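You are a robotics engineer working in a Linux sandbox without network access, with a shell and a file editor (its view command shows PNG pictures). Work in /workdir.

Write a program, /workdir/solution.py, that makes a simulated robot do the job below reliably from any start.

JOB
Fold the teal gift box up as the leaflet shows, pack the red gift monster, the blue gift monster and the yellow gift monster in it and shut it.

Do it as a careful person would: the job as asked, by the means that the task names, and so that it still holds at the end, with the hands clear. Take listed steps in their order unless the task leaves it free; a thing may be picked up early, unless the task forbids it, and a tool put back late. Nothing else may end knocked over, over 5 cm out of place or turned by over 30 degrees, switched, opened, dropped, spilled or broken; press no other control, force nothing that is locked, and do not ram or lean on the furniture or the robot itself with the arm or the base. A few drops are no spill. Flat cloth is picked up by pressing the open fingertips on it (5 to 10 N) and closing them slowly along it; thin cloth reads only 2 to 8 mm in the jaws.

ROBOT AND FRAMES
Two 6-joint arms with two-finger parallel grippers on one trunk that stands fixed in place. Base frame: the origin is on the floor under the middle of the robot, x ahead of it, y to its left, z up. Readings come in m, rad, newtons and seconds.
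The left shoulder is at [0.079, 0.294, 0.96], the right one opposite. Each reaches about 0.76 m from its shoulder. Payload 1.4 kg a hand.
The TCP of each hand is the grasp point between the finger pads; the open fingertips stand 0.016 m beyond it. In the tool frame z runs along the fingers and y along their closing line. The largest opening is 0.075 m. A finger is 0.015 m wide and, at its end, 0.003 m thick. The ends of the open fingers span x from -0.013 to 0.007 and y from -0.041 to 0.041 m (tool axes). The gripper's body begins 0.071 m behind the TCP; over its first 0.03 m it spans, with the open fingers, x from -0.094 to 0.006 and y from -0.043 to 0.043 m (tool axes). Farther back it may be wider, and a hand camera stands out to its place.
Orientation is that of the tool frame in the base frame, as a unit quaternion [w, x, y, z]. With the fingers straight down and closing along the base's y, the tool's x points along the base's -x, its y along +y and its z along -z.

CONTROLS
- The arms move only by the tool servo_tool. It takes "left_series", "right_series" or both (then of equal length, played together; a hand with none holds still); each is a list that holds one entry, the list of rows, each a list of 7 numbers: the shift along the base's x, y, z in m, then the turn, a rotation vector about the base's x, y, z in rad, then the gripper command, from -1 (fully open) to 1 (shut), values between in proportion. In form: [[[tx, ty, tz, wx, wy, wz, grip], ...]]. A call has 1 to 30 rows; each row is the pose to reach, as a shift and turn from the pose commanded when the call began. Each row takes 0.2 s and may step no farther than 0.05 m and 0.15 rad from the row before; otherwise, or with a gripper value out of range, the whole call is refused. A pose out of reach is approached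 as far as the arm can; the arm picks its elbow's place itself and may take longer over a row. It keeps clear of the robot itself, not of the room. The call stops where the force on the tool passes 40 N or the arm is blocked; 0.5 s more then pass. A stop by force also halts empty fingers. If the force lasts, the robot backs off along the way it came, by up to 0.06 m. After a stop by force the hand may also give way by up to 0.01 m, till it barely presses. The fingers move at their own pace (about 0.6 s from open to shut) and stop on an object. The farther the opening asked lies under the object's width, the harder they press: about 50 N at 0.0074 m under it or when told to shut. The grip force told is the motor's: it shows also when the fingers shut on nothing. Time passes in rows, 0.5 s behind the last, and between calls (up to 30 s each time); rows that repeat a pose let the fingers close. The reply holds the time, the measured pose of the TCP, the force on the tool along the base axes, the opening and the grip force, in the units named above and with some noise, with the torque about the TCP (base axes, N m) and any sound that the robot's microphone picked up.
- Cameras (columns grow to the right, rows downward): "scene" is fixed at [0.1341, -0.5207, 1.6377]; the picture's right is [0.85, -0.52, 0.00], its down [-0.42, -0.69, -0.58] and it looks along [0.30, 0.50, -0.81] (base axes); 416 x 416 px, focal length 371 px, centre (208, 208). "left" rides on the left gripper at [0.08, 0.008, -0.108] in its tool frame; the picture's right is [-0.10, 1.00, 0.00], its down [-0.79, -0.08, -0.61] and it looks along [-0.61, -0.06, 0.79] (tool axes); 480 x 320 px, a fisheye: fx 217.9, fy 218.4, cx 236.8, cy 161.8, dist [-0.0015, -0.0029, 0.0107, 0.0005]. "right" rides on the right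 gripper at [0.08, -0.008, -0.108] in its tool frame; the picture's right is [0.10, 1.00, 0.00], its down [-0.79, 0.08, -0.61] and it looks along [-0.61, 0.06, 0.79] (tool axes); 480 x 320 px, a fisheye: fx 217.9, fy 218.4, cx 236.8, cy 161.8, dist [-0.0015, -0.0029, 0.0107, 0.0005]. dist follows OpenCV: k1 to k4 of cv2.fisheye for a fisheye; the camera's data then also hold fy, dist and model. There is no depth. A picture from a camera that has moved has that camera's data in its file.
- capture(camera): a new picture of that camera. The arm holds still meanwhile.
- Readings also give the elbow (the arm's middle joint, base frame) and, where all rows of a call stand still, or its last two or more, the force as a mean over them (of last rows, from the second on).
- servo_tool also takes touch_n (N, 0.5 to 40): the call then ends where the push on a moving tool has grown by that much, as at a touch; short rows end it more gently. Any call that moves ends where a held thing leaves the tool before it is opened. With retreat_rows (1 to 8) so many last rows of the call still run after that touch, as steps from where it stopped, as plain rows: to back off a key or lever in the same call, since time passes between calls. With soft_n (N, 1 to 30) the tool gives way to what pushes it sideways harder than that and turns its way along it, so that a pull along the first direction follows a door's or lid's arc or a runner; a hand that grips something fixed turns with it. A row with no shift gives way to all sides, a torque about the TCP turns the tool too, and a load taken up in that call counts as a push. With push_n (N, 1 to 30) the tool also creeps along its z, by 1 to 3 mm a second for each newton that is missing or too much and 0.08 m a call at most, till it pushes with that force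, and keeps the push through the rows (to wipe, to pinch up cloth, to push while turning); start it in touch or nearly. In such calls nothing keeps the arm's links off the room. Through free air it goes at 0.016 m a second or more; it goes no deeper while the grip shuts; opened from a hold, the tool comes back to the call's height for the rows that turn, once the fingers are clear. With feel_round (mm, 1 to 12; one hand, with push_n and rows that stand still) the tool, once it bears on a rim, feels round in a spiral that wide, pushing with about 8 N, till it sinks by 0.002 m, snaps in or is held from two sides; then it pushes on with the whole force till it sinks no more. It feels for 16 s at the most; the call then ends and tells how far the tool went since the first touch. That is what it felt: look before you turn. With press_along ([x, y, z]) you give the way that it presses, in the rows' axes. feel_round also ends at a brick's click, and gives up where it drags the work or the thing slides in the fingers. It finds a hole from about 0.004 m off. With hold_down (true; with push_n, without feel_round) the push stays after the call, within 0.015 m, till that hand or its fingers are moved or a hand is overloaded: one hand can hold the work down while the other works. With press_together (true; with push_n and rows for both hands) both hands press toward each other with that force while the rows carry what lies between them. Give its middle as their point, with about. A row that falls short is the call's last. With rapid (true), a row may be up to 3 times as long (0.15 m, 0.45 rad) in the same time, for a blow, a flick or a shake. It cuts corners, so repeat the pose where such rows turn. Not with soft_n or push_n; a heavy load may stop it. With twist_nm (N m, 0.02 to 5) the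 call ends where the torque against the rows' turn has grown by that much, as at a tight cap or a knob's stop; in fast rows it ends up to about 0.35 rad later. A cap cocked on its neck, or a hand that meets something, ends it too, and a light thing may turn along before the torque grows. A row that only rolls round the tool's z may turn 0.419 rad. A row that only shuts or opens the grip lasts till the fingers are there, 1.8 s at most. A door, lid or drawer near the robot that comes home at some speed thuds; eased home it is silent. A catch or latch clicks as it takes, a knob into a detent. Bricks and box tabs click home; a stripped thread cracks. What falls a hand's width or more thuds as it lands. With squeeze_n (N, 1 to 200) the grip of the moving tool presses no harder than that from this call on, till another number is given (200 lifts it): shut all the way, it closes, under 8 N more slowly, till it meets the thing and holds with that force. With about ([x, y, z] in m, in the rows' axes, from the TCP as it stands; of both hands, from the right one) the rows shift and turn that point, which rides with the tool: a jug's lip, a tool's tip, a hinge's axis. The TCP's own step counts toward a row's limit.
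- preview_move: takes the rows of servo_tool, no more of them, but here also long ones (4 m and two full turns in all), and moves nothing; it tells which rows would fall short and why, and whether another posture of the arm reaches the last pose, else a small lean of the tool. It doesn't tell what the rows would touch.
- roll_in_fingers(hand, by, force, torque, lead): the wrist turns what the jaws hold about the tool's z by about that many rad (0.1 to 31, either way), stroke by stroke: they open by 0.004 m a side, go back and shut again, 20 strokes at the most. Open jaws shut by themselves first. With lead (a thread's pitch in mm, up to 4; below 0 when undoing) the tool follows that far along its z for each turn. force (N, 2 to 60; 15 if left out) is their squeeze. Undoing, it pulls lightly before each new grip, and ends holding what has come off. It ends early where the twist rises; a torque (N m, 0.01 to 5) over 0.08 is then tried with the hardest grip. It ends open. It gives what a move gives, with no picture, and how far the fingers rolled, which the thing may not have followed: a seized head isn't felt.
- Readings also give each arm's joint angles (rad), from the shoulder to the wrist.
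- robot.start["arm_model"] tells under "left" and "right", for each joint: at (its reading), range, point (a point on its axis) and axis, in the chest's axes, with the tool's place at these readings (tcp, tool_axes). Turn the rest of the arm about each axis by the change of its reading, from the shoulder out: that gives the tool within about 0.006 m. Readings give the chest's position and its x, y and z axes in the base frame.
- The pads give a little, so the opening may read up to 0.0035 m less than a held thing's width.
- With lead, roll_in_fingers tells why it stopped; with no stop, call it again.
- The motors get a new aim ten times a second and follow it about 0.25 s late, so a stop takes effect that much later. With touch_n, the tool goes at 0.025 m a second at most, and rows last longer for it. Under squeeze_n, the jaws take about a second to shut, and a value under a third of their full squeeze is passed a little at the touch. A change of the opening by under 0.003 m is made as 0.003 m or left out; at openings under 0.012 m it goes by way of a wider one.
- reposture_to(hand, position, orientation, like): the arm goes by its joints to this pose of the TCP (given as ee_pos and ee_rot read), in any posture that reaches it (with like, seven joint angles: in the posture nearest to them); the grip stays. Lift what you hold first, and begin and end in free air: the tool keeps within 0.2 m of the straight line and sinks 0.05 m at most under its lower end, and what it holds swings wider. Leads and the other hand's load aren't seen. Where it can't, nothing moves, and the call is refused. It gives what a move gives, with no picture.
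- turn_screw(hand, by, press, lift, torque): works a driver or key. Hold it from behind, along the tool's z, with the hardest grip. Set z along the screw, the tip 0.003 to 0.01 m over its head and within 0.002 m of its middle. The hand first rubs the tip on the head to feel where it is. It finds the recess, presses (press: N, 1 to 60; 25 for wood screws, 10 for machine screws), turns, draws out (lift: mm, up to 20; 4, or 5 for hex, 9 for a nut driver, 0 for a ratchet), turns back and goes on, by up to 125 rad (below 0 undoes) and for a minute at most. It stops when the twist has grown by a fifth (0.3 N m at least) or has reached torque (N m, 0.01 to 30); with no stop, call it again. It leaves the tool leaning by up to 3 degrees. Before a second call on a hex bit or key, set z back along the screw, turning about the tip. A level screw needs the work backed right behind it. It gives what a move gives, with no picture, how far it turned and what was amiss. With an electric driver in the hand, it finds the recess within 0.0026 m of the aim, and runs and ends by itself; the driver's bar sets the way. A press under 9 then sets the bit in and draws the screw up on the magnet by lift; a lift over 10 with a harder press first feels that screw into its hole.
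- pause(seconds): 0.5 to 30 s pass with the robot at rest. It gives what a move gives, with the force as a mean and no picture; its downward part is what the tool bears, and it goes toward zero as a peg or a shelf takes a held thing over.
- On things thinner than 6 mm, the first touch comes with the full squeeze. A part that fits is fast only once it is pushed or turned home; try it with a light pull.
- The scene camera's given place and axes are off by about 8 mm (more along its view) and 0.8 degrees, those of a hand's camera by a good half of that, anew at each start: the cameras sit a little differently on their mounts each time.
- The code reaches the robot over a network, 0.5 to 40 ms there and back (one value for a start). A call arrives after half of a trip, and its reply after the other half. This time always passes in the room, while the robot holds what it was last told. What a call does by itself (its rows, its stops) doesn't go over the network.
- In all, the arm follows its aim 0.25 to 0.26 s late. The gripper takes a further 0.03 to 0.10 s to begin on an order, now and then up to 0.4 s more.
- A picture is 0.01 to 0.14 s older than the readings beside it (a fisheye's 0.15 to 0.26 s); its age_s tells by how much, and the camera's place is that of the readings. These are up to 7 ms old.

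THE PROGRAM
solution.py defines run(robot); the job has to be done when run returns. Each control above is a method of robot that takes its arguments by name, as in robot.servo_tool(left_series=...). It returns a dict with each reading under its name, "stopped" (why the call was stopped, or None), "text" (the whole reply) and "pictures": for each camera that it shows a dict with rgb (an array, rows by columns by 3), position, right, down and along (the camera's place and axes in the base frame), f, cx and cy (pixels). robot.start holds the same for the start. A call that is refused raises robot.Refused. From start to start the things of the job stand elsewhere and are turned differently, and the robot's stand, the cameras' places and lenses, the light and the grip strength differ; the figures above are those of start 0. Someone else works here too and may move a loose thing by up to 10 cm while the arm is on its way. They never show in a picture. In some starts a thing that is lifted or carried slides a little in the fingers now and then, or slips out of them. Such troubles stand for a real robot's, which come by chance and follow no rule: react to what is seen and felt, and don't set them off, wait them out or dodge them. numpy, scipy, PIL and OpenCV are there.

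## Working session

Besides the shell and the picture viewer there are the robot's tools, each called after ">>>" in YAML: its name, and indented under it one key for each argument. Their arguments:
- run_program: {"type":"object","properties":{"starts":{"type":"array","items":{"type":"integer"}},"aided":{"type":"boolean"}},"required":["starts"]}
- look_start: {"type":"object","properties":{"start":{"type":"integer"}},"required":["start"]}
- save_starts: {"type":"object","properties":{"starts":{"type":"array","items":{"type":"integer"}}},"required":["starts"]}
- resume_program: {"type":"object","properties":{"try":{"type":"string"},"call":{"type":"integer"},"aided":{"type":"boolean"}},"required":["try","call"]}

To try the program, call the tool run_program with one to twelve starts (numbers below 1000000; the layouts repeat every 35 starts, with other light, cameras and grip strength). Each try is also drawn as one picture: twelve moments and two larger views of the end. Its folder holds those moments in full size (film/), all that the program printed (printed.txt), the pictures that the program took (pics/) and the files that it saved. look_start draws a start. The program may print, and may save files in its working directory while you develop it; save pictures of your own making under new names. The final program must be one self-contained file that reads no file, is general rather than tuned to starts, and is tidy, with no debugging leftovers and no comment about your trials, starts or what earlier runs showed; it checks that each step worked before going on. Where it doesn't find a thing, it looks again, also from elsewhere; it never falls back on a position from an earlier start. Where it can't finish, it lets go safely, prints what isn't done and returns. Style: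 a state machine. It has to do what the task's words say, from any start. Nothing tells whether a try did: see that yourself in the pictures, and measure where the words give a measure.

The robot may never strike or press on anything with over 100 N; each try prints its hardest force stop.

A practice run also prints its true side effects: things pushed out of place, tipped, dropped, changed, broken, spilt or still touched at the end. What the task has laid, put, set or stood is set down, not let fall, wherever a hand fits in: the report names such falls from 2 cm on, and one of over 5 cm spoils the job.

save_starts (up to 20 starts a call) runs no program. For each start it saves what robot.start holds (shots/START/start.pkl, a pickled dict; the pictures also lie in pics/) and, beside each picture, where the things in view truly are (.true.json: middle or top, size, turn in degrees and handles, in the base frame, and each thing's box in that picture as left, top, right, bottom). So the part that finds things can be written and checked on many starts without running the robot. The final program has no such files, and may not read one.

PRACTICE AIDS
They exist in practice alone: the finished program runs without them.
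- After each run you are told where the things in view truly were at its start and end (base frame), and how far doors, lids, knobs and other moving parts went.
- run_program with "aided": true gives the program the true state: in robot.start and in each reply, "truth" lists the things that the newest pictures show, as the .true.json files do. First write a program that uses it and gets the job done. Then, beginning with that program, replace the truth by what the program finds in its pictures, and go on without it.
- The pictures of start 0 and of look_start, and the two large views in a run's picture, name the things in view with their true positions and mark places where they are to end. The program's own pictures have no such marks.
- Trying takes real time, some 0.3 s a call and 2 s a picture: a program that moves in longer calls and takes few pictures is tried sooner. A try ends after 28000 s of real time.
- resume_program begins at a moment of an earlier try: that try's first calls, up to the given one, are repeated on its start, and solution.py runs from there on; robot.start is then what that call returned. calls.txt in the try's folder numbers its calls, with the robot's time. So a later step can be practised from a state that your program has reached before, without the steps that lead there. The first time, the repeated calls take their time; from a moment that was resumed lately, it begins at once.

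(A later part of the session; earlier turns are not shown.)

```bash
cd /workdir && sed -n 520,729p src/g_job.py; cat src/z_dev.py
```

```text
    # ------------------------------------------------------------ wings, back wall and flap

    def raise_wing(self, hand):
        """The other hand tips the box, so that this one can take the wing by its edge and bend it up."""
        arm, other = self.hands(hand)
        s, name, tip, first, top = arm.side, hand + " lid wing", 14, 30, 92
        slant, B = 23 + 9 * s + 14 * self.lean, self.box.frame

        def grip(F, high=0, **k):
            return Way(F, (-s * 89.5, 15, 26 + high), aim(0, (10 + 20 * self.lean) * (s < 0)), **k)

        def tipped(angle):
            return B.turned(rot(x=angle), np.array([0, -74, 0]))

        def edge(tip, angle, r=22, **k):
            return Way(crease(tipped(tip), name, s), swung(s, angle, r), aim(-s * (90 - angle), slant), **k)

        def under(out, low, **k):
            return Way(crease(tipped(tip), name, s), (s * out, 0, -low), aim(-s * (90 - first), slant), OPEN, -s, **k)
        self.move({arm: edge(tip, 55, 150, gap=60)})
        B = self.take_wall(other, grip)
        self.expect({name: rest(top)})
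        self.move({other: grip(tipped(tip), step=10, stay=1)}, laden=True)
        self.rep("tipped", other)
        self.move({arm: [under(75, 26, stay=1), under(22, 32, step=15, stay=1), edge(tip, first, gap=0, finger=-s, rows=5, stay=2)]})
        self.rep("edge", arm)
        self.gripped(arm)
        path = [(tip * max(0, 1 - (a - first) / 48), a) for a in np.linspace(first, top, 8)[1:]]
        self.move({arm: [edge(*p, turn=12) for p in path], other: [grip(tipped(p[0])) for p in path]})
        self.rep("up", arm, other)
        free = 71
        self.move({arm: [edge(0, a) for a in np.linspace(top, free + 5, 4)[1:]] + [edge(0, free, gap=60, rows=3, stay=1), edge(0, free, 80)]})
        self.move({other: [grip(B, gap=36, stay=2), grip(B, 60)]})

    def press_wing(self, hand):
        arm, other = self.hands(hand)
        s, name, r = arm.side, hand + " lid wing", 33
        start, spot = self.box.angles[name], ((-s * 25, 195), aim(s * (26 - 4 * s + 12 * self.lean * (s < 0)), 12 - 4 * s + 16 * self.lean))

        def at(angle, r=r, off=0, force=0, **k):
            push = force * np.array([-s * sin(angle), 0, cos(angle)]) - (0, 0, force / 4)
            return Way(crease(self.box.frame, name, s), swung(s, angle, r, off), aim(-s * np.interp(angle, (60, 120), (48, 38)), 15 + 5 * s + 15 * self.lean), 30, -s, push, **k)
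        self.ready({other: self.hover(*spot), arm: at(start, 80, 10)})
        self.expect({name: 94})
        self.move({other: self.hold(*spot, 8), arm: at(start, r + 5, 6, step=15)})
        self.rep("ready", arm)
        self.move({arm: [at(a, force=min(4.5 + (a - 60) / 50, 0.14 * (a - start))) for a in np.linspace(start, 135, 10)]})
        self.rep("135", arm)
        self.move({arm: [at(150, force=6.5), at(165, force=7.5), at(174, force=10, rows=3)]}, hold=1)
        self.rep("top", arm)
        self.move({arm: [at(a, force=max(0, a - 100) / 14) for a in np.linspace(165, 90, 7)] + [at(80, 90, 10)]})
        self.move({other: self.let_go(other)})

    def back_wall(self):
        """The left hand rolls the box over onto its back wall."""
        L, R = self.arms

        def grip(F, high=0, angle=0, **k):
            way = Way(F.turned(rot(x=-angle), np.array([0, 74, 0])), (0, -70, 24 + high), aim(0, 38, 0, -90), **k)
            way.push = np.array([0, 0, -min(2.5, angle / 10)])
            return way
        self.move({R: self.park(R)})
        B = self.take_wall(L, grip)
        self.expect({"back wall": 30})
        self.move({L: [grip(B, 0, a) for a in np.linspace(0, 90, 15)[1:]]}, hold=1, laden=True)
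        self.rep("rolled", L)
        self.move({L: [grip(B, 0, a) for a in np.linspace(90, 0, 13)[1:]] + [grip(B, gap=40, stay=2), grip(B, 110)]})

    def lid_flap(self):
        L, wall, top = self.left, self.box.angles["back wall"], 120

        def edge(lid, angle, r=22, along=-10, **k):
            hinge = crease(self.box.frame.turned(rot(x=lid), np.array([0, 74, MID])), "lid flap", -1)
            return Way(hinge, np.add(swung(-1, angle, r), (0, along, 0)), aim(90 - angle, 35), turn=12, **k)
        B = self.ready({L: [Way(self.box.frame, (-85, 150, 220), aim(30, 28, 0, -90), OPEN), edge(wall, 10, 30, -120)]})
        self.expect({"lid flap": rest(top)})
        self.move({L: edge(wall, 8, step=20, stay=1)})
        self.rep("around", L)
        self.move({L: edge(wall, 5, gap=0, rows=4, stay=2)})
        self.rep("edge", L)
        self.gripped(L)
        self.move({L: [edge(wall + (25 - wall) * k, 5 + (top - 5) * k) for k in np.linspace(0, 1, 15)[1:]]}, hold=1)
        self.rep("flap in", L)
        free = rest(top) + 11
        self.move({L: [edge(25 + (wall - 25) * k, top + (free - top) * k) for k in np.linspace(0, 1, 6)[1:]]
                   + [edge(wall, free, gap=60, rows=3, stay=1), edge(wall, free, 70, -30), Way(B, (-100, 240, 210), aim(50, 35, 0, -90))]})

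    # ------------------------------------------------------------ packing and shutting

    def find(self, colour):
        """Looks for a monster: where it was last seen, then on the tray and round it."""
        R, tray = self.right, np.r_[self.table.tray[:2], TABLE]
        targets = [self.monsters.pop(colour, tray), tray, self.box.frame.p, *(tray + (x, y, 0) for y in (100, -80, 300) for x in (-110, 110))]
        for target, view in product(targets, ((0, 8, 0, 230), (-20, 20, 50, 230))):
            with suppress(Halt):
                self.move({R: self.gaze(R, target, *view)}, hold=3)
                self.spot_monsters(self.capture(R))
            if colour in self.monsters:
                return self.monsters[colour]
        raise Halt(f"the {colour} monster is not to be seen")

    def pack(self, colour):
        """The right hand carries a monster into the box, which the left hand's camera watches."""
        L, R = self.arms
        others = np.array([at for name, at in self.monsters.items() if name != colour] + [(0, 0, 0)])
        spot = max(SPOTS, key=lambda spot: min(44, norm((self.box.frame(spot) - others)[:, :2]).min()))

        def take(high, yaw, lean, **k):
            return Way(WORLD, self.monsters[colour] + (0, 0, 3 + high), aim(0, lean, 0, yaw), point=(-3, 0, 6), margin=-100, **k)

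        def put(high, lean, **k):
            return Way(self.box.frame, spot + (0, 0, 21 + high), aim(0, lean, 0, -12), point=(-3, 0, 6), **k)

        def ways(arm, yaw, lean):
            return [take(75, yaw, lean, gap=OPEN, slack=2), take(0, yaw, lean, slack=2), take(80, yaw, lean), put(80, lean), put(0, lean, slack=2)]

        def bother(yaw):
            """How near the open fingers would be to other things, and how far the hand would turn."""
            fingers = on_table(*at[:2], yaw)([(44, 0, 0), (-44, 0, 0), (44, 30, 0), (-44, 30, 0)])[:, None]
            room = min(norm((fingers - self.box.rim())[..., :2]).min(), norm((fingers - others)[..., :2]).min() - 24)
            return 10 * max(0, 12 - room) + abs(wrap(yaw - radial + 90)) + abs(wrap(4 * (yaw - self.table.tray[2]))) / 3
        self.move({L: self.gaze(L, self.box.frame((0, 40, 20)), 45, 10, far=250)})
        if not self.robot:
            self.packed = self.packed | {colour}
            return self.move({R: [put(80, 25), put(0, 25, slack=2), put(80, 25)]})
        at = self.find(colour)
        if colour in self.packed:
            return None
        radial = np.degrees(np.arctan2(*(at[:2] - R.shoulder)[::-1]))
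        yaws = sorted(self.table.tray[2] + np.arange(0, 360, 22.5), key=bother)
        _, yaw, lean = self.first_able(ways, product([R], yaws, (25, 35, 15, 45)))
        self.expect()
        self.move({R: take(75, yaw, lean, gap=OPEN)}, hold=3)
        del self.monsters[colour]
        self.spot_monsters(self.capture(R))
        if colour not in self.monsters or norm(self.monsters[colour] - at) > 20:
            raise Halt(f"the {colour} monster is not where it was")
        self.move({R: take(30, yaw, lean, stay=1)})
        self.settle(R)
        self.move({R: [take(0, yaw, lean, step=10), take(0, yaw, lean, gap=26, stay=4)]})
        self.rep("taken", R)
        self.gripped(R, 26.6)
        self.move({R: [take(80, yaw, lean, step=25), put(80, lean)]}, hold=2, laden=True)
        self.rep("carried", R)
        self.gripped(R, 26.6)
        self.locate(self.capture(L))
        self.move({R: [put(80, lean), put(42, lean, step=20, stay=1)]}, laden=True)
        self.settle(R)
        self.move({R: put(0, lean, step=10, stay=1)})
        self.rep("put", R)
        self.move({R: [put(0, lean, gap=56, stay=2), put(90, lean, step=25)]})
        del self.monsters[colour]

    def on_lid(self, wall, lid, d=122, off=0, force=0, drag=0, **k):
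        """The left fingertips on the outside of the lid, d from its crease."""
        B, F = self.box.frame, self.box.bent({"back wall": wall, "lid": lid}).panel("lid")
        R = aim(np.interp(wall + lid, (40, 90, 160), (82, 60, 35)), np.interp(wall + lid, (40, 120), (38, 20)), 0, -90)
        return Way(B, B.local(F((0, 123 + d, -off))), R, 0, push=B.R.T @ F.R @ (0, -drag, force), **k)

    def astride(self, lid, d, gap, force, ahead=0, **k):
        """The left hand's front fingertip on the lid, d from its crease, and the other behind the back wall."""
        B, F = self.box.frame, self.box.bent({"back wall": 90, "lid": lid}).panel("lid")
        tilt = np.interp(lid, (0, 35, 50, 60, 70, 80, 90), (60, 43, 43, 42, 38, 33, 25))
        R = aim(tilt, np.interp(lid, (0, 30), (27, 20)), 0, -90)
        return Way(B, B.local(F((0, 123 + d, 0))), R, gap, -1, B.R.T @ F.R @ (0, 0, force) - (0, ahead, 0), **k)

    def shut(self):
        L, R = self.arms
        start = self.box.angles["back wall"]

        def weigh(back=0, high=0, force=0, **k):
            return Way(self.box.frame, (82, -20 - back, 51 + high), aim(-66, 5, 0, -90), 0, push=(0, 0, -force), **k)

        def behind(high):
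            first = self.on_lid(start, 0, 118, 20)
            return Way(WORLD, first.at + self.box.frame.R @ (-30, 36, high), first.R, 0)
        B = self.ready({L: behind(110), R: weigh(0, 60)})
        self.expect({"back wall": 88, "lid": 95, "lid flap": 85})
        self.move({L: [behind(0), behind(0), behind(0), self.on_lid(start, 0, 118, 20, step=20)], R: [weigh(0, 20, stay=1), weigh(step=8), weigh(force=11, rows=3)]})
        self.rep("ready", L, R)
        self.move({L: [self.on_lid(a, 0, d, force=f, drag=0.8 * f) for a, d, f in (
            (start, 118, 0), (38, 114, 0.2), (46, 108, 0.4), (54, 100, 0.6), (62, 90, 0.9), (70, 80, 1.2), (77, 70, 1.5), (84, 62, 1.8), (90, 56, 2.2))]})
        self.rep("upright", L, R)
        self.move({L: [self.astride(a, 54, 2 * a, 3.5) for a in range(5, 36, 5)]})
        self.rep("leaning", L, R)
        self.move({L: [self.astride(a, 54, 70, 3.2) for a in (42, 47)]})
        self.rep("low", L, R)
        self.move({R: [weigh(rows=3), weigh(15, 6, step=10), weigh(100, 15)]})
        self.rep("free", L, R)

        def steer(y, z, tilt, force=0, **k):
            return Way(B, (5, y, z), aim(tilt, 15, 0, -90), 0, push=(0, force, 0), **k)

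        def press(lid, force, ahead=0, **k):
            return self.astride(lid, 54, 70, force, ahead, **k)
        self.move({R: steer(-125, 80, -10, stay=1), L: press(60, 3, rows=3)})
        self.rep("before", L, R)
        self.move({R: [steer(-100, 80, -8, step=12), steer(-90, 76, -8, 0.5), steer(-83, 70, -10, 1.5), steer(-76, 65, -14, 2.6),
                       steer(-69, 61, -20, 3.7), steer(-62, 59, -27, 4.5)],
                   L: [press(60, 3, rows=4), press(61, 3, 1.5, rows=2), press(63, 3.6, 3, rows=2)]})
        self.rep("bent", L, R)
        self.move({R: steer(-62, 59, -27, 4.5, rows=3), L: press(71, 8, 3, rows=3)})
        self.rep("near", L, R)
        self.move({R: steer(-63, 59, -33, 4.5, rows=3), L: press(78, 11, 3, rows=3)})
        self.rep("in", L, R)
        self.move({R: steer(-110, 70, -33, rows=4), L: press(80, 8, 0, rows=4)})
        self.rep("off", L, R)
        self.move({L: press(90, 10, rows=3)}, hold=1)
        self.rep("pressed", L)
        self.move({L: [press(90, 0, rows=3), Way(B, (0, 80, 150), aim(25, 20, 0, -90), OPEN)]})


# ---------------------------------------------------------------- development harness
import glob, os, pickle, sys, traceback
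np.set_printoptions(precision=3, suppress=True, linewidth=220)
AB = {n: ''.join(w[0] for w in n.split()).upper() if ' ' in n else n.upper() for n in CREASES}


class Tap:
    """Counts and logs calls, and keeps the truth."""
    def __init__(s, robot):
        s.robot = robot; s.Refused = robot.Refused; s.start = robot.start; s.n = 0; s.truth = {}; s.log = []; s.looks = []; s.job = None; s.tag = ''
        s.last = robot.start; s.note(robot.start)
    def note(s, r):
        for t in r.get('truth') or []:
            n = t['name'].replace('teal gift box', '').strip()
            if n == 'gift monster': n += str(sum(k.startswith(n) and v['n'] == s.n for k, v in s.truth.items()))
            s.truth[n] = dict(t, n=s.n)
    def __getattr__(s, name):
        if name.startswith('__'): raise AttributeError(name)
        def call(**k):
            r = getattr(s.robot, name)(**k); s.n += 1; s.note(r)
            if 'left_ee_pos' in r: s.last = r
            odd = {x: r[x] for x in r if not x.startswith(('left_', 'right_', 'chest', 'left joints', 'right joints')) and x not in ('stopped', 'text', 'time', 'pictures', 'truth', 'taken', 'stops so far')}
            if r['stopped'] or odd: print('   ODD', s.n, str(r['stopped'] or odd)[:150])
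            arms = {a.name: dict(goal=a.goal.copy(), sent=a.sent_q.copy(), offset=a.offset.copy(), reach=a.reach.copy(), push=a.push.copy(), sense=a.sense.copy()) for a in s.job.arms} if s.job else {}
            s.log.append(dict(n=s.n, call=name, tag=s.tag, r={x: v for x, v in s.last.items() if x not in ('pictures', 'truth', 'arm_model')}, pics=r.get('pictures'), truth=dict(s.truth), arms=arms))
            return r
        return call
    def box(s):
        t = s.truth['']
        return Box(t['centre'][0] * 1000, t['centre'][1] * 1000, t['yaw'], {n: s.truth[n]['now'] for n in CREASES if n in s.truth})
    def state(s):
        if '' not in s.truth: return ''
        b = s.truth['']
        return f"box {np.round(np.array(b['centre'])*1000).astype(int)} {b['yaw']:.0f} t{b['tilt']}{'' if b['n']==s.n else '?'} " + ' '.join(f"{AB[n]}={s.truth[n]['now']:.0f}{'' if s.truth[n]['n']==s.n else '?'}" for n in CREASES if n in s.truth and abs(s.truth[n]['now']) > 1.6)


def rep(job, tag, *arms, F=None):
    t = job.robot; F = F or job.box.frame; out = []
    for a in arms:
        f = a.force(a.sent_q - a.q - a.sense * a.friction(a.q))
        r = lambda v: ' '.join(f'{x:.0f}' for x in v)
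        out.append(f"{a.name[0].upper()} tip({r(F.local(a.pose()((0,0,16))))}) err({r(-a.error() @ F.R)}) F({r(f @ F.R)}) g{a.opening:.1f}")
    print(f'{t.n:3d} {tag}:', ' '.join(out), '|', t.state())


def note(job, tag, box, pictures):
    t = job.robot
    t.looks.append(dict(n=t.n, tag=tag, box=(box.place, box.angles), before=(job.box.place, job.box.angles), hoped=(job.hoped.place, job.hoped.angles), loose=set(job.loose),
                        cams=[(p.eye.name, p.camera.R, p.camera.p) for p in pictures]))
    if tag == 'calibrated':
        for e in job.eyes: print('   ', np.round(e.error * np.repeat([1e3, 1, 1e3], [6, 3, 3]), 1))
        print('    chi', [[round(p.chi) for p in ps] for b, ps in job.sightings])
    if '' not in t.truth: return print(f'{t.n:3d} {tag.upper()}', box.place, round(getattr(box, 'right', 0)), round(getattr(box, 'wrong', 0)), ' '.join(f'{AB[n]}={a:.0f}' for n, a in box.angles.items() if abs(a) > 3))
    T = t.box()
    bad = ' '.join(f"{AB[n]}:{box.angles[n]:.0f}/{T.angles[n]:.0f}" for n in CREASES if n in t.truth and t.truth[n]['n'] > t.n - 3 and abs(box.angles[n] - T.angles[n]) > 4)
    print(f'{t.n:3d} {tag.upper()}', np.round(wrap(box.place - T.place), 1), round(getattr(box, 'right', 0)), round(getattr(box, 'wrong', 0)), bad, '|', t.state() if tag == 'look' else '')


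def note_monsters(job):
    t = job.robot
    if job.box.angles['lid flap'] < 30: return
    M = [np.array(v['centre']) * 1000 for k, v in t.truth.items() if k.startswith('gift monster') and v['n'] > t.n - 2]
    print(f'{t.n:3d} MON', *[f'{c[0]}{job.box.frame.local(p)[:2].round().astype(int).tolist()}' for c, p in job.monsters.items()], sorted(job.packed), '|', *[t.box().frame.local(m).round().astype(int).tolist() for m in M])


def run(robot):
    import time
    sys.stdout = open('out.txt', 'w', buffering=1); t0 = time.time()
    tap = Tap(robot); st = int(os.getcwd().split('start')[-1].split('_')[0])
    if robot.start.get('time', 0) > 0:
        best = None
        for f in sorted(glob.glob(f'/workdir/runs/*start{st}/ck_*.pkl')):
            d = abs(float(f.split('_')[-1][:-4]) - robot.start['time'])
            if best is None or d <= best[0] + 1e-6: best = d, f
        print('resume', best)
        job, state, tap.n, truth = load_obj(best[1]); tap.truth = truth | tap.truth; job.robot = tap
        state = NEXT or state
    else:
        job, state = Job(tap), ("survey",)
    tap.job = job; job.st = st; tries = {}
    try:
        while state[0] != 'done' and state[0] not in STOP:
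            key = tap.tag = ' '.join(str(x) for x in state); tries[key] = tries.get(key, 0) + 1
            if state[0] != 'inspect':
                print(f'== {key} after call {tap.n} t={tap.last.get("time")}')
                if tries[key] > TRIES + 7 * (state[0] in ('push', 'drag')): break
            try:
                state = job.step(*state)
            except Halt as e:
                print('   HALT', tap.n, e)
                if state[0] == 'inspect': break
                job.back_off(); state = 'inspect',
            if not job.sightings or KEEP:
                job.robot = None; save_obj((job, state, tap.n, tap.truth), f'ck_{tap.n}_{tap.last["time"]:.2f}.pkl'); job.robot = tap
        print(f'== END {state} after call {tap.n} t={tap.last.get("time")} real={time.time() - t0:.0f} cpu={time.process_time():.0f}', tap.state())
    except Exception:
        print(traceback.format_exc()[-700:]); print(tap.n, tap.state())
    finally:
        pickle.dump(tap.log, open('log.pkl', 'wb')); pickle.dump(tap.looks, open('looks.pkl', 'wb'))


TRIES, KEEP, STOP, NEXT = 2, False, (), None


class _P(pickle.Pickler):
    def persistent_id(s, o): return o.__name__ if isinstance(o, type) and globals().get(o.__name__) is o and o.__name__ != 'Rotation' else None
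class _U(pickle.Unpickler):
    def persistent_load(s, n): return globals()[n]
def save_obj(o, f):
    with open(f, 'wb') as h: _P(h).dump(o)
def load_obj(f): return _U(open(f, 'rb')).load()
```

```bash
cd /workdir && cat src/a_geom.py src/b_arm.py src/c_box.py
```

```text
import re
from collections import Counter
from contextlib import suppress
from copy import copy
from itertools import accumulate, product

import cv2
import numpy as np
from scipy.ndimage import map_coordinates
from scipy.optimize import least_squares
from scipy.spatial import cKDTree
from scipy.spatial.transform import Rotation

# Lengths are in millimetres, angles in degrees and forces in newtons unless said otherwise.
TABLE = 740.0
EYE = np.eye(3)


class Halt(Exception):
    """A step cannot be carried on."""


def sin(a):
    return np.sin(np.radians(a))


def cos(a):
    return np.cos(np.radians(a))


def wrap(a):
    return (a + 180) % 360 - 180


def norm(v):
    return np.linalg.norm(v, axis=-1)


def unit(v):
    return v / (norm(v)[..., None] + 1e-12)


def dot(a, b):
    return (a * b).sum(-1)


def expr(w):
    """Rotation matrix of a rotation vector in radians."""
    return cv2.Rodrigues(np.asarray(w, float))[0]


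def logr(R):
    return Rotation.from_matrix(R).as_rotvec()


def rot(x=0.0, y=0.0, z=0.0):
    return expr(np.radians([x, y, z]))


def aim(tilt=0.0, pitch=0.0, roll=0.0, yaw=0.0):
    """Tool orientation in the box's axes. At zero the fingers point down and close along x, with the
    camera to the front; tilt swings them toward +x, pitch toward +y, roll turns the camera toward +x."""
    return rot(z=yaw) @ rot(y=-tilt) @ rot(x=pitch) @ rot(z=90 + roll) @ np.diag([-1.0, 1.0, -1.0])


class Frame:
    """A rigid frame."""

    def __init__(self, R=EYE, p=(0, 0, 0)):
        self.R, self.p = np.array(R, float), np.array(p, float)

    def __call__(self, points):
        return self.p + np.asarray(points, float) @ self.R.T

    def local(self, points):
        return (np.asarray(points, float) - self.p) @ self.R

    def sub(self, R=EYE, at=(0, 0, 0)):
        return Frame(self.R @ R, self(at))

    def turned(self, R, about):
        return self.sub(R, about - R @ about)

    def __matmul__(self, other):
        return self.sub(other.R, other.p)

    def inverse(self):
        return Frame(self.R.T, -self.p @ self.R)

    def nudged(self, twist):
        """Shifted and turned (radians) along its own axes."""
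        return self.sub(expr(twist[3:]), twist[:3])

    def twist_to(self, other):
        return np.r_[self.local(other.p), logr(self.R.T @ other.R)]


WORLD = Frame()


def on_table(x, y, yaw):
    return Frame(rot(z=yaw), (x, y, TABLE))


def placed(places, local):
    """Places on the table (x, y, yaw), from those given relative to other places."""
    (x, y, yaw), (u, v, turn) = np.moveaxis(places, -1, 0), np.moveaxis(local, -1, 0)
    return np.stack([x + cos(yaw) * u - sin(yaw) * v, y + sin(yaw) * u + cos(yaw) * v, yaw + turn], -1)


# ---------------------------------------------------------------- arms

JOINTS = [0, 1, 3, 4, 5, 6]
STIFFNESS = np.array([80, 80, 80, 10, 10, 10]) * 1e3    # N mm per radian
OPEN = 75.0
ELBOW_BENT = 0.4    # radians; a straighter elbow gains no reach
MAX_LEAD = 115.0    # a command much farther from the tool than this counts as blocked
PALM = np.array([*product((7, -44, -94), (-45, 45), (-71, -90))])
WRIST = np.array([*product((-75, -13), (-31, 31), (-130, -190)), *product([96], (-18, 18), (-102, -128))])
FINGER = np.array([(0, 2, 16), (7, 11, -20), (-42, 11, -20), (7, 17, -41), (-68, 11, -41), (7, 22, -62), (-44, 16, -62), (-94, 10, -62), (7, 0, -62)])


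def hand_parts(gap):
    """Points on the parts of a hand, in its own frame."""
    return [WRIST, PALM] + [(FINGER + (0, gap / 2, 0)) * (1, s, 1) for s in (-1, 1)]


def meets_trunk(tool, margin=0):
    """Whether the hand would meet the robot's trunk or a shoulder."""
    x, y, z = tool([(80, 0, -115), (0, 0, 0), (-20, 35, -90), (-20, -35, -90), (-44, 0, -170)]).T
    return np.any((x < 196 + margin) & (z < 878 + margin) | (norm(np.c_[x, abs(y), z] - (80, 303, 960)) < 95))


class Chain:
    """Kinematics of one arm; joint angles are in radians."""

    def __init__(self, model, chest):
        self.points = (np.array(model["point"])[JOINTS] + chest) * 1000
        axes = np.array(model["axis"])[JOINTS]
        self.axes = axes / norm(axes)[:, None]
        self.zero = np.array(model["at"])[JOINTS]
        self.low, self.high = np.array(model["range"])[JOINTS].T
        self.low[2] = ELBOW_BENT
        self.tool = Frame(expr(logr(np.array(model["tool_axes"]).T)), (np.array(model["tcp"]) + chest) * 1000)

    def links(self, q):
        """The tool's frame, and each joint's place and axis."""
        R, t, points, axes = EYE, np.zeros(3), np.empty((6, 3)), np.empty((6, 3))
        for i in range(6):
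            points[i], axes[i] = R @ self.points[i] + t, R @ self.axes[i]
            R = R @ expr(self.axes[i] * (q[i] - self.zero[i]))
            t = points[i] - R @ self.points[i]
        return Frame(R @ self.tool.R, R @ self.tool.p + t), points, axes

    def pose(self, q):
        return self.links(q)[0]

    def jacobian(self, q, point=(0, 0, 0)):
        tool, points, axes = self.links(q)
        return np.cross(axes, tool(point) - points).T

    def solve(self, goal, q, point=(0, 0, 0), margin=0.04):
        """Joint angles that bring this point of the tool to its goal, the tool leaning where it must.
        With them come the distance and the angle (degrees) that are left."""
        low, high, target = self.low + margin, self.high - margin, goal(point)
        for i in range(80):
            tool, points, axes = self.links(q)
            weight = 200 if i < 20 else 25
            e = np.r_[target - tool(point), weight * logr(goal.R @ tool.R.T)]
            J = np.vstack([np.cross(axes, tool(point) - points).T, weight * axes.T])
            pull = J.T @ e
            J = J * ~((q <= low) & (pull < 0) | (q >= high) & (pull > 0))
            dq = np.linalg.solve(J.T @ J + (1 + 0.05 * e @ e + 30 * norm(e[:3])) * np.eye(6), J.T @ e)
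            if e @ e < 1e-4 or i > 20 and np.abs(dq).max() < 1e-4:
                break
            q = np.clip(q + dq * min(1, 0.4 / np.abs(dq).max()), low, high)
        return q, norm(e[:3]), np.degrees(norm(e[3:]) / weight)


class Way:
    """A way-point: a point of the hand goes to `at` in `frame`, with the tool turned as R and pushing with `push`.
    `finger` picks that point: the middle of the tips (0), the tip on the tool's +y (1) or -y (-1) side."""

    def __init__(self, frame, at, R, gap=None, finger=0, push=(0, 0, 0), point=(0, 0, 16), step=40, turn=8, rows=1, stay=0, slack=10, margin=0):
        self.at, self.R, self.push = frame(at), frame.R @ R, frame.R @ np.array(push, float)
        self.gap, self.finger, self.point, self.margin = gap, finger, np.array(point, float), margin
        self.step, self.turn, self.rows, self.stay, self.slack = step, np.radians(turn), rows, stay, slack

    def offset(self, gap):
        return self.point + (0, self.finger * gap / 2, 0)

    def tool(self):
        return Frame(self.R, self.at - self.R @ self.offset(self.gap or 0))


class Arm:
    """One arm: its calibration, and commands that allow for its soft, rubbing joints."""

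    def __init__(self, name, start):
        self.name, self.side = name, -1 if name == "left" else 1
        self.chain = Chain(start["arm_model"][name], start["chest position"])
        self.shoulder = self.chain.points[0, :2]
        self.offset, self.reach = np.zeros(6), np.array([0, 0, -4.0])
        self.q, self.table = self.chain.zero, None
        self.read(start)
        self.gap, self.sent, self.sent_q = self.opening, self.told, self.q
        self.relax()

    def read(self, reply):
        w, x, y, z = reply[self.name + "_ee_rot"]
        self.told = Frame(Rotation.from_quat([x, y, z, w]).as_matrix(), np.array(reply[self.name + "_ee_pos"]) * 1000)
        self.before, self.q = self.q, np.array(reply[self.name + "_joint angles"])[JOINTS]
        self.opening = reply[self.name + "_opening"] * 1000

    def relax(self):
        """Give up the goal and any push; the next move begins where the tool is."""
        self.goal, self.push = self.q.copy(), np.zeros(3)
        self.sense, self.trim, self.load = np.zeros(6), np.zeros(6), np.zeros(6)

    def pose(self, q=None):
        """Where the tool truly is at these joint readings."""
        return self.chain.pose((self.q if q is None else q) + self.offset).sub(at=self.reach)

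    def solve(self, frame, q, point=(0, 0, 16)):
        q, miss, lean = self.chain.solve(frame.sub(at=-self.reach), q + self.offset, point + self.reach)
        return q - self.offset, miss, lean

    def friction(self, q):
        """How far each joint trails its command, in radians."""
        tool, points, _ = self.chain.links(q)
        centres = np.array([points[2], points[3], points[4], points[5] + 50 * tool.R[:, 2]])
        weight = (norm((centres - points[0])[:, :2]) - 20) @ [7.4, 7.4, 8.8, 6.9]
        return np.array([0.004, 3e-6 * weight, 0.019, 0.019, 0.015, 0.014])

    def plan(self, ways):
        """Rows of (joint angles, push, push's joint lead, gap) through the way-points."""
        q, push, gap, rows = self.goal, self.push, self.gap, []
        tool = self.pose(q)
        for way in ways:
            start, turn = tool(way.offset(gap)), logr(way.R @ tool.R.T)
            last_gap = gap if way.gap is None else way.gap
            n = int(max(way.rows, np.ceil(norm(way.at - start) / way.step), np.ceil(norm(turn) / way.turn)))
            for k in np.arange(1, n + 1) / n:
                R, g, f = expr(turn * k) @ tool.R, gap + (last_gap - gap) * k, push + (way.push - push) * k
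                target = Frame(R, start + (way.at - start) * k - R @ way.offset(g))
                q, miss, lean = self.solve(target, q, way.offset(g))
                if miss > 2 or lean > (way.slack if k == 1 else 30):
                    raise Halt(f"the {self.name} hand cannot reach {target.p.round()}")
                load = self.chain.jacobian(q, way.offset(g) + self.reach).T @ f / STIFFNESS
                load *= min(1, MAX_LEAD / max(norm(self.chain.jacobian(q) @ load), 1))
                share = next((share for share in (1, 0.8, 0.6) if not meets_trunk(self.chain.pose(q + share * load))), None)
                if share is None:
                    raise Halt(f"the {self.name} hand would meet the trunk at {target.p.round()}")
                if self.table and self.table.in_the_way(self.pose(q)(np.vstack(hand_parts(g))), self.chain.links(q)[1], way.margin if k == 1 else min(0, way.margin)):
                    raise Halt(f"the {self.name} arm would come too near something at {target.p.round()}")
                load = share * load
                rows.append((q, f, load, g))
            rows += rows[-1:] * way.stay
            tool, push, gap = self.pose(q), way.push, last_gap
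        return rows

    def can(self, ways):
        try:
            return bool(self.plan(ways))
        except Halt:
            return False

    def command(self, q, push, load, gap):
        change = q - self.goal
        self.sense = np.clip(self.sense + change / 0.003, -1, 1)
        self.trim = self.trim * np.exp(-np.abs(change) / 0.15)
        self.goal, self.push, self.load, self.gap = q, push, load, gap
        return self.lead(q)

    def lead(self, q):
        return np.clip(q + self.sense * self.friction(q) + self.trim + self.load, self.chain.low + 0.01, self.chain.high - 0.01)

    def force(self, lag):
        """The push of the fingertips that this lag of the joints amounts to."""
        weights = 1 / self.friction(self.q).clip(0.008)
        J = (self.chain.jacobian(self.q, (0, 0, 16)) / STIFFNESS * weights).T
        return np.linalg.lstsq(J, lag * weights, rcond=None)[0]

    def observe(self, limit):
        """Take what the joints trail by, beyond their friction, into the next commands."""
        lag, rub, moved = self.sent_q - self.q - self.load, self.friction(self.q), self.q - self.before
        self.trim = np.where(np.abs(moved) > 0.002, lag - np.sign(moved) * rub, np.clip(self.trim, lag - rub, lag + rub))
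        self.trim *= min(1, limit / max(norm(self.force(self.trim)), 0.01))

    def follow(self, q, push, load, gap):
        self.goal, self.push, self.load, self.gap = q, push, load, gap
        self.sense = np.clip((q - self.q) / 0.003, -1, 1)
        return self.lead(q)

    def error(self):
        return self.pose(self.goal).p - self.pose().p


class Rig:
    """Both arms, moved together."""

    def __init__(self, robot):
        self.robot, self.reply, self.clicks, self.astray = robot, robot.start, 0, False
        self.arms = self.left, self.right = Arm("left", robot.start), Arm("right", robot.start)

    def twin(self):
        """A copy that only plans its moves."""
        twin = copy(self)
        twin.robot, twin.arms = None, (copy(self.left), copy(self.right))
        twin.left, twin.right = twin.arms
        return twin

    def plans(self, paths):
        """The arms' rows, of one length."""
        plans = {arm: arm.plan(ways if isinstance(ways, list) else [ways]) or [(arm.goal, arm.push, arm.load, arm.gap)]
                 for arm, ways in paths.items()}
        return [{arm: plan[min(i, len(plan) - 1)] for arm, plan in plans.items()} for i in range(max(map(len, plans.values()), default=0))]

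    def move(self, paths, hold=0, laden=False):
        """Go through the way-points at one go."""
        steps = self.plans(paths)
        self.play([{arm: (arm.command(*row), row[3]) for arm, row in step.items()} for step in steps + steps[-1:] * hold], laden)

    def track(self, paths, limit=5):
        """Go row by row, and make up for whatever holds the hands back, up to `limit` newtons."""
        for step in self.plans(paths):
            for arm in step:
                arm.observe(limit)
            self.play([{arm: (arm.follow(*row), row[3]) for arm, row in step.items()}])

    def settle(self, *arms, within=1.5, tries=2, limit=2):
        """Takes out what the hands are off by in free air."""
        for _ in range(tries):
            off = {arm: [] for arm in arms if norm(arm.error()) > within}
            if off:
                self.track(off, limit)

    def play(self, steps, laden=False):
        """Send rows of joint angles and gaps. Unless `laden`, it is no matter if something leaves the jaws."""
        if steps and not self.robot:
            for arm in steps[-1]:
                arm.q, arm.opening = arm.goal, max(arm.gap, 2)
        held = {arm: (arm.sent_q, arm.gap) for arm in self.arms}
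        while steps and self.robot:
            steps = self.in_short_rows(steps)
            stop = self.send(steps[:30])
            if stop and (laden or "left the tool" not in stop):
                raise Halt(f"the move was cut short ({stop})")
            steps = [held | step for step in steps[max(1, int(re.search(r"row (\d+)", stop)[1]) - 1):]] if stop else steps[30:]

    @staticmethod
    def in_short_rows(steps):
        rows, last = [], {arm: (arm.sent_q, arm.sent) for arm in steps[0]}
        for step in steps:
            for n in range(1, 60):
                parts = {arm: np.linspace(last[arm][0], q, n + 1)[1:] for arm, (q, _) in step.items()}
                poses = {arm: [last[arm][1]] + [arm.chain.pose(q) for q in part] for arm, part in parts.items()}
                if all(norm(a.p - b.p) < 48 and norm(logr(a.R @ b.R.T)) < 0.146 for p in poses.values() for a, b in zip(p, p[1:])):
                    break
            rows += [{arm: (parts[arm][i], step[arm][1]) for arm in step} for i in range(n)]
            last = {arm: (parts[arm][-1], poses[arm][-1]) for arm in step}
        return rows

    def send(self, rows):
        """One call of the robot; tells why it was stopped or fell short, if it did."""
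        def entry(arm, q, gap):
            pose = arm.chain.pose(q)
            return [*((pose.p - arm.sent.p) / 1000).tolist(), *logr(pose.R @ arm.sent.R.T).tolist(), float(np.clip(1 - 2 * gap / OPEN, -1, 1))]
        self.take(self.robot.servo_tool(**{arm.name + "_series": [[entry(arm, *row[arm]) for row in rows]] for arm in rows[0]}))
        for arm, (q, _) in rows[-1].items():
            arm.sent_q, arm.sent = q, arm.chain.pose(q)
        short = {arm: key for arm in self.arms for key in self.reply if key.startswith(arm.name + " hand")}
        for arm in self.arms if self.reply["stopped"] else short:
            arm.sent_q, arm.sent, self.astray = arm.q.copy(), arm.told, True
        return self.reply["stopped"] or ", ".join(short.values())

    def take(self, reply):
        self.reply = reply
        self.clicks += str(reply.get("heard", "")).count("click")
        for arm in self.arms:
            arm.read(reply)

    def resync(self):
        """After a cut-short move the pose that the robot is holding is only roughly known. This sets it anew, in free air."""
        with suppress(self.robot.Refused):
            for arm in self.arms if self.astray else ():
                q, pose = arm.q, arm.chain.pose(arm.q)
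                x, y, z, w = Rotation.from_matrix(pose.R).as_quat().tolist()
                self.take(self.robot.reposture_to(hand=arm.name, position=(pose.p / 1000).tolist(), orientation=[w, x, y, z], like=np.insert(q, 2, 0).tolist()))
                arm.sent_q, arm.sent = q, pose
                arm.relax()
            self.astray = False


# ---------------------------------------------------------------- the box

# Box axes: origin under the base's middle, +x to the right, +y toward the lid.
# Each panel is given on the flat blank: parent, a point of its crease, the way from the crease outward, outline.
CARD = 3.0
MID = CARD / 2


def both_halves(half):
    return half + [(-x, y) for x, y in reversed(half)]


def blank_panels():
    panels = {
        "base": (None, None, None, both_halves([(89, -74), (89, 74)])),
        "front wall": ("base", (0, -74), (0, -1), both_halves([(90, -123.5), (90, -74)])),
        "wall top": ("front wall", (0, -123.5), (0, -1), both_halves([(86, -130), (86, -123.5)])),
        "inner wall": ("wall top", (0, -130), (0, -1),
                       both_halves([(33, -176), (33, -179), (66, -179), (66, -176), (83, -176), (85.5, -130)])),
        "back wall": ("base", (0, 74), (0, 1), both_halves([(88.5, 74), (88.5, 123)])),
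        "lid": ("back wall", (0, 123), (0, 1), both_halves([(84.5, 123), (84.5, 261)])),
        "lid flap": ("lid", (0, 261), (0, 1), both_halves([(79, 261), (68, 301)]))}
    right = {
        "side": ("base", (89, 0), (1, 0), [(89, -71), (138, -71), (138, 71), (89, 71)]),
        "front ear": ("side", (114, -71), (0, -1), [(92, -71), (92, -129), (126, -129), (136, -109), (136.5, -71)]),
        "back ear": ("side", (114, 71), (0, 1), [(92.5, 71), (136.5, 71), (136, 107), (126, 127), (92.5, 127)]),
        "lid wing": ("lid", (84.5, 190), (1, 0),
                     [(84.5, 129), (93, 132), (104, 142), (115, 156), (125.5, 175), (125.5, 238), (84.5, 254)])}
    for s, hand in (-1, "left "), (1, "right "):
        for name, (parent, pivot, out, outline) in right.items():
            panels[hand + name] = (hand + parent if parent == "side" else parent, (s * pivot[0], pivot[1]),
                                   (s * out[0], out[1]), [(s * x, y) for x, y in outline[::s]])
    return panels


PANELS = blank_panels()
CREASES = [name for name in PANELS if name != "base"]


def rim_points(outline):
    """Points a few millimetres apart along an outline, and its direction there."""
    corners = np.c_[outline, np.full(len(outline), MID)]
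    points, along = [], []
    for a, b in zip(corners, np.roll(corners, -1, 0)):
        n = int(norm(b - a) // 5) + 1
        points += list(a + (b - a) * (np.arange(n)[:, None] + 0.5) / n)
        along += [unit(b - a)] * n
    turn = np.sign(cv2.contourArea(np.float32(outline), True))
    return np.array(points), np.array(along) * turn


def lineage(name):
    return [] if name == "base" else lineage(PANELS[name][0]) + [name]


RIMS = [rim_points(panel[3]) for panel in PANELS.values()]
RIM_PANEL = np.concatenate([np.full(len(points), i) for i, (points, _) in enumerate(RIMS)])
MOVED_BY = np.array([[name in lineage(panel) for name in CREASES] for panel in PANELS])


MIDDLE_OF_BLANK, FRICTION_RADIUS = np.array([0, 55, 0]), 145


def blank_pushes():
    """The ways to push the flat blank with a fingertip, from its notches and edges. For each: where the tip comes down,
    where it meets the card, and the blank's places as the tip goes on in even steps."""
    nooks = [(92, -135, 135, 45), (104, 135, 205, 50), (86, 263, 222, 30), (132, 205, 180, 0), (20, -183, 90, 0), (50, -185, 90, 0),
             (15, 307, 270, 0), (45, 307, 270, 0), *((144, y, 180, 0) for y in (-85, -30, 15, 55, 90))]
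    pushes = []
    for (x, y, inward, cone), s in product(nooks, (-1, 1)):
        tip = np.array([s * x, y, 0])
        for angle in np.unique(inward + cone * np.linspace(-1, 1, 5)):
            arm, shift = tip - MIDDLE_OF_BLANK, np.array([s * cos(angle), sin(angle), 0])
            spin = np.cross(arm, shift) / FRICTION_RADIUS ** 2
            step = (shift - np.cross(spin, MIDDLE_OF_BLANK) + np.degrees(spin)) / norm(shift + np.cross(spin, arm))
            places = list(accumulate([5 * step] * 63, placed, initial=np.zeros(3)))
            pushes.append((tip - 22 * np.array([s * cos(inward), sin(inward), 0]), tip, places[::3]))
    return map(np.array, zip(*pushes))


LANDINGS, CONTACTS, PUSHED = blank_pushes()


class Box:
    """The box's place on the table and the angle of each crease."""

    def __init__(self, x, y, yaw, angles=None):
        self.place = np.array([x, y, wrap(yaw)], float)
        self.angles = {name: 0.0 for name in CREASES} | (angles or {})
        self.frame = on_table(*self.place)
        self.frames = {"base": self.frame}

    def bent(self, angles):
        return Box(*self.place, self.angles | angles)

    def moved(self, place):
        return Box(*place, self.angles)

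    def panel(self, name, angle=None):
        """The frame that takes points of the flat blank to where this panel has them."""
        if angle is None:
            if name not in self.frames:
                self.frames[name] = self.panel(name, self.angles[name])
            return self.frames[name]
        parent, pivot, out, _ = PANELS[name]
        return self.panel(parent).turned(rot(out[1] * angle, -out[0] * angle), np.array([*pivot, MID]))

    def rim(self):
        """Points along all panels' edges."""
        return np.vstack([self.panel(name)(points) for name, (points, _) in zip(PANELS, RIMS)])

    def rim_axes(self):
        """At each of those points, the edge's direction and the panel's normal."""
        along = np.vstack([along @ self.panel(name).R.T for name, (_, along) in zip(PANELS, RIMS)])
        return along, np.array([self.panel(name).R[:, 2] for name in PANELS])[RIM_PANEL]

    def hinges(self):
        """A point on each crease and its axis."""
        creases = [(self.panel(parent), pivot, out) for parent, pivot, out, _ in map(PANELS.get, CREASES)]
        return np.array([(F((*pivot, MID)), F.R @ (out[1], -out[0], 0)) for F, pivot, out in creases]).transpose(1, 0, 2)
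```

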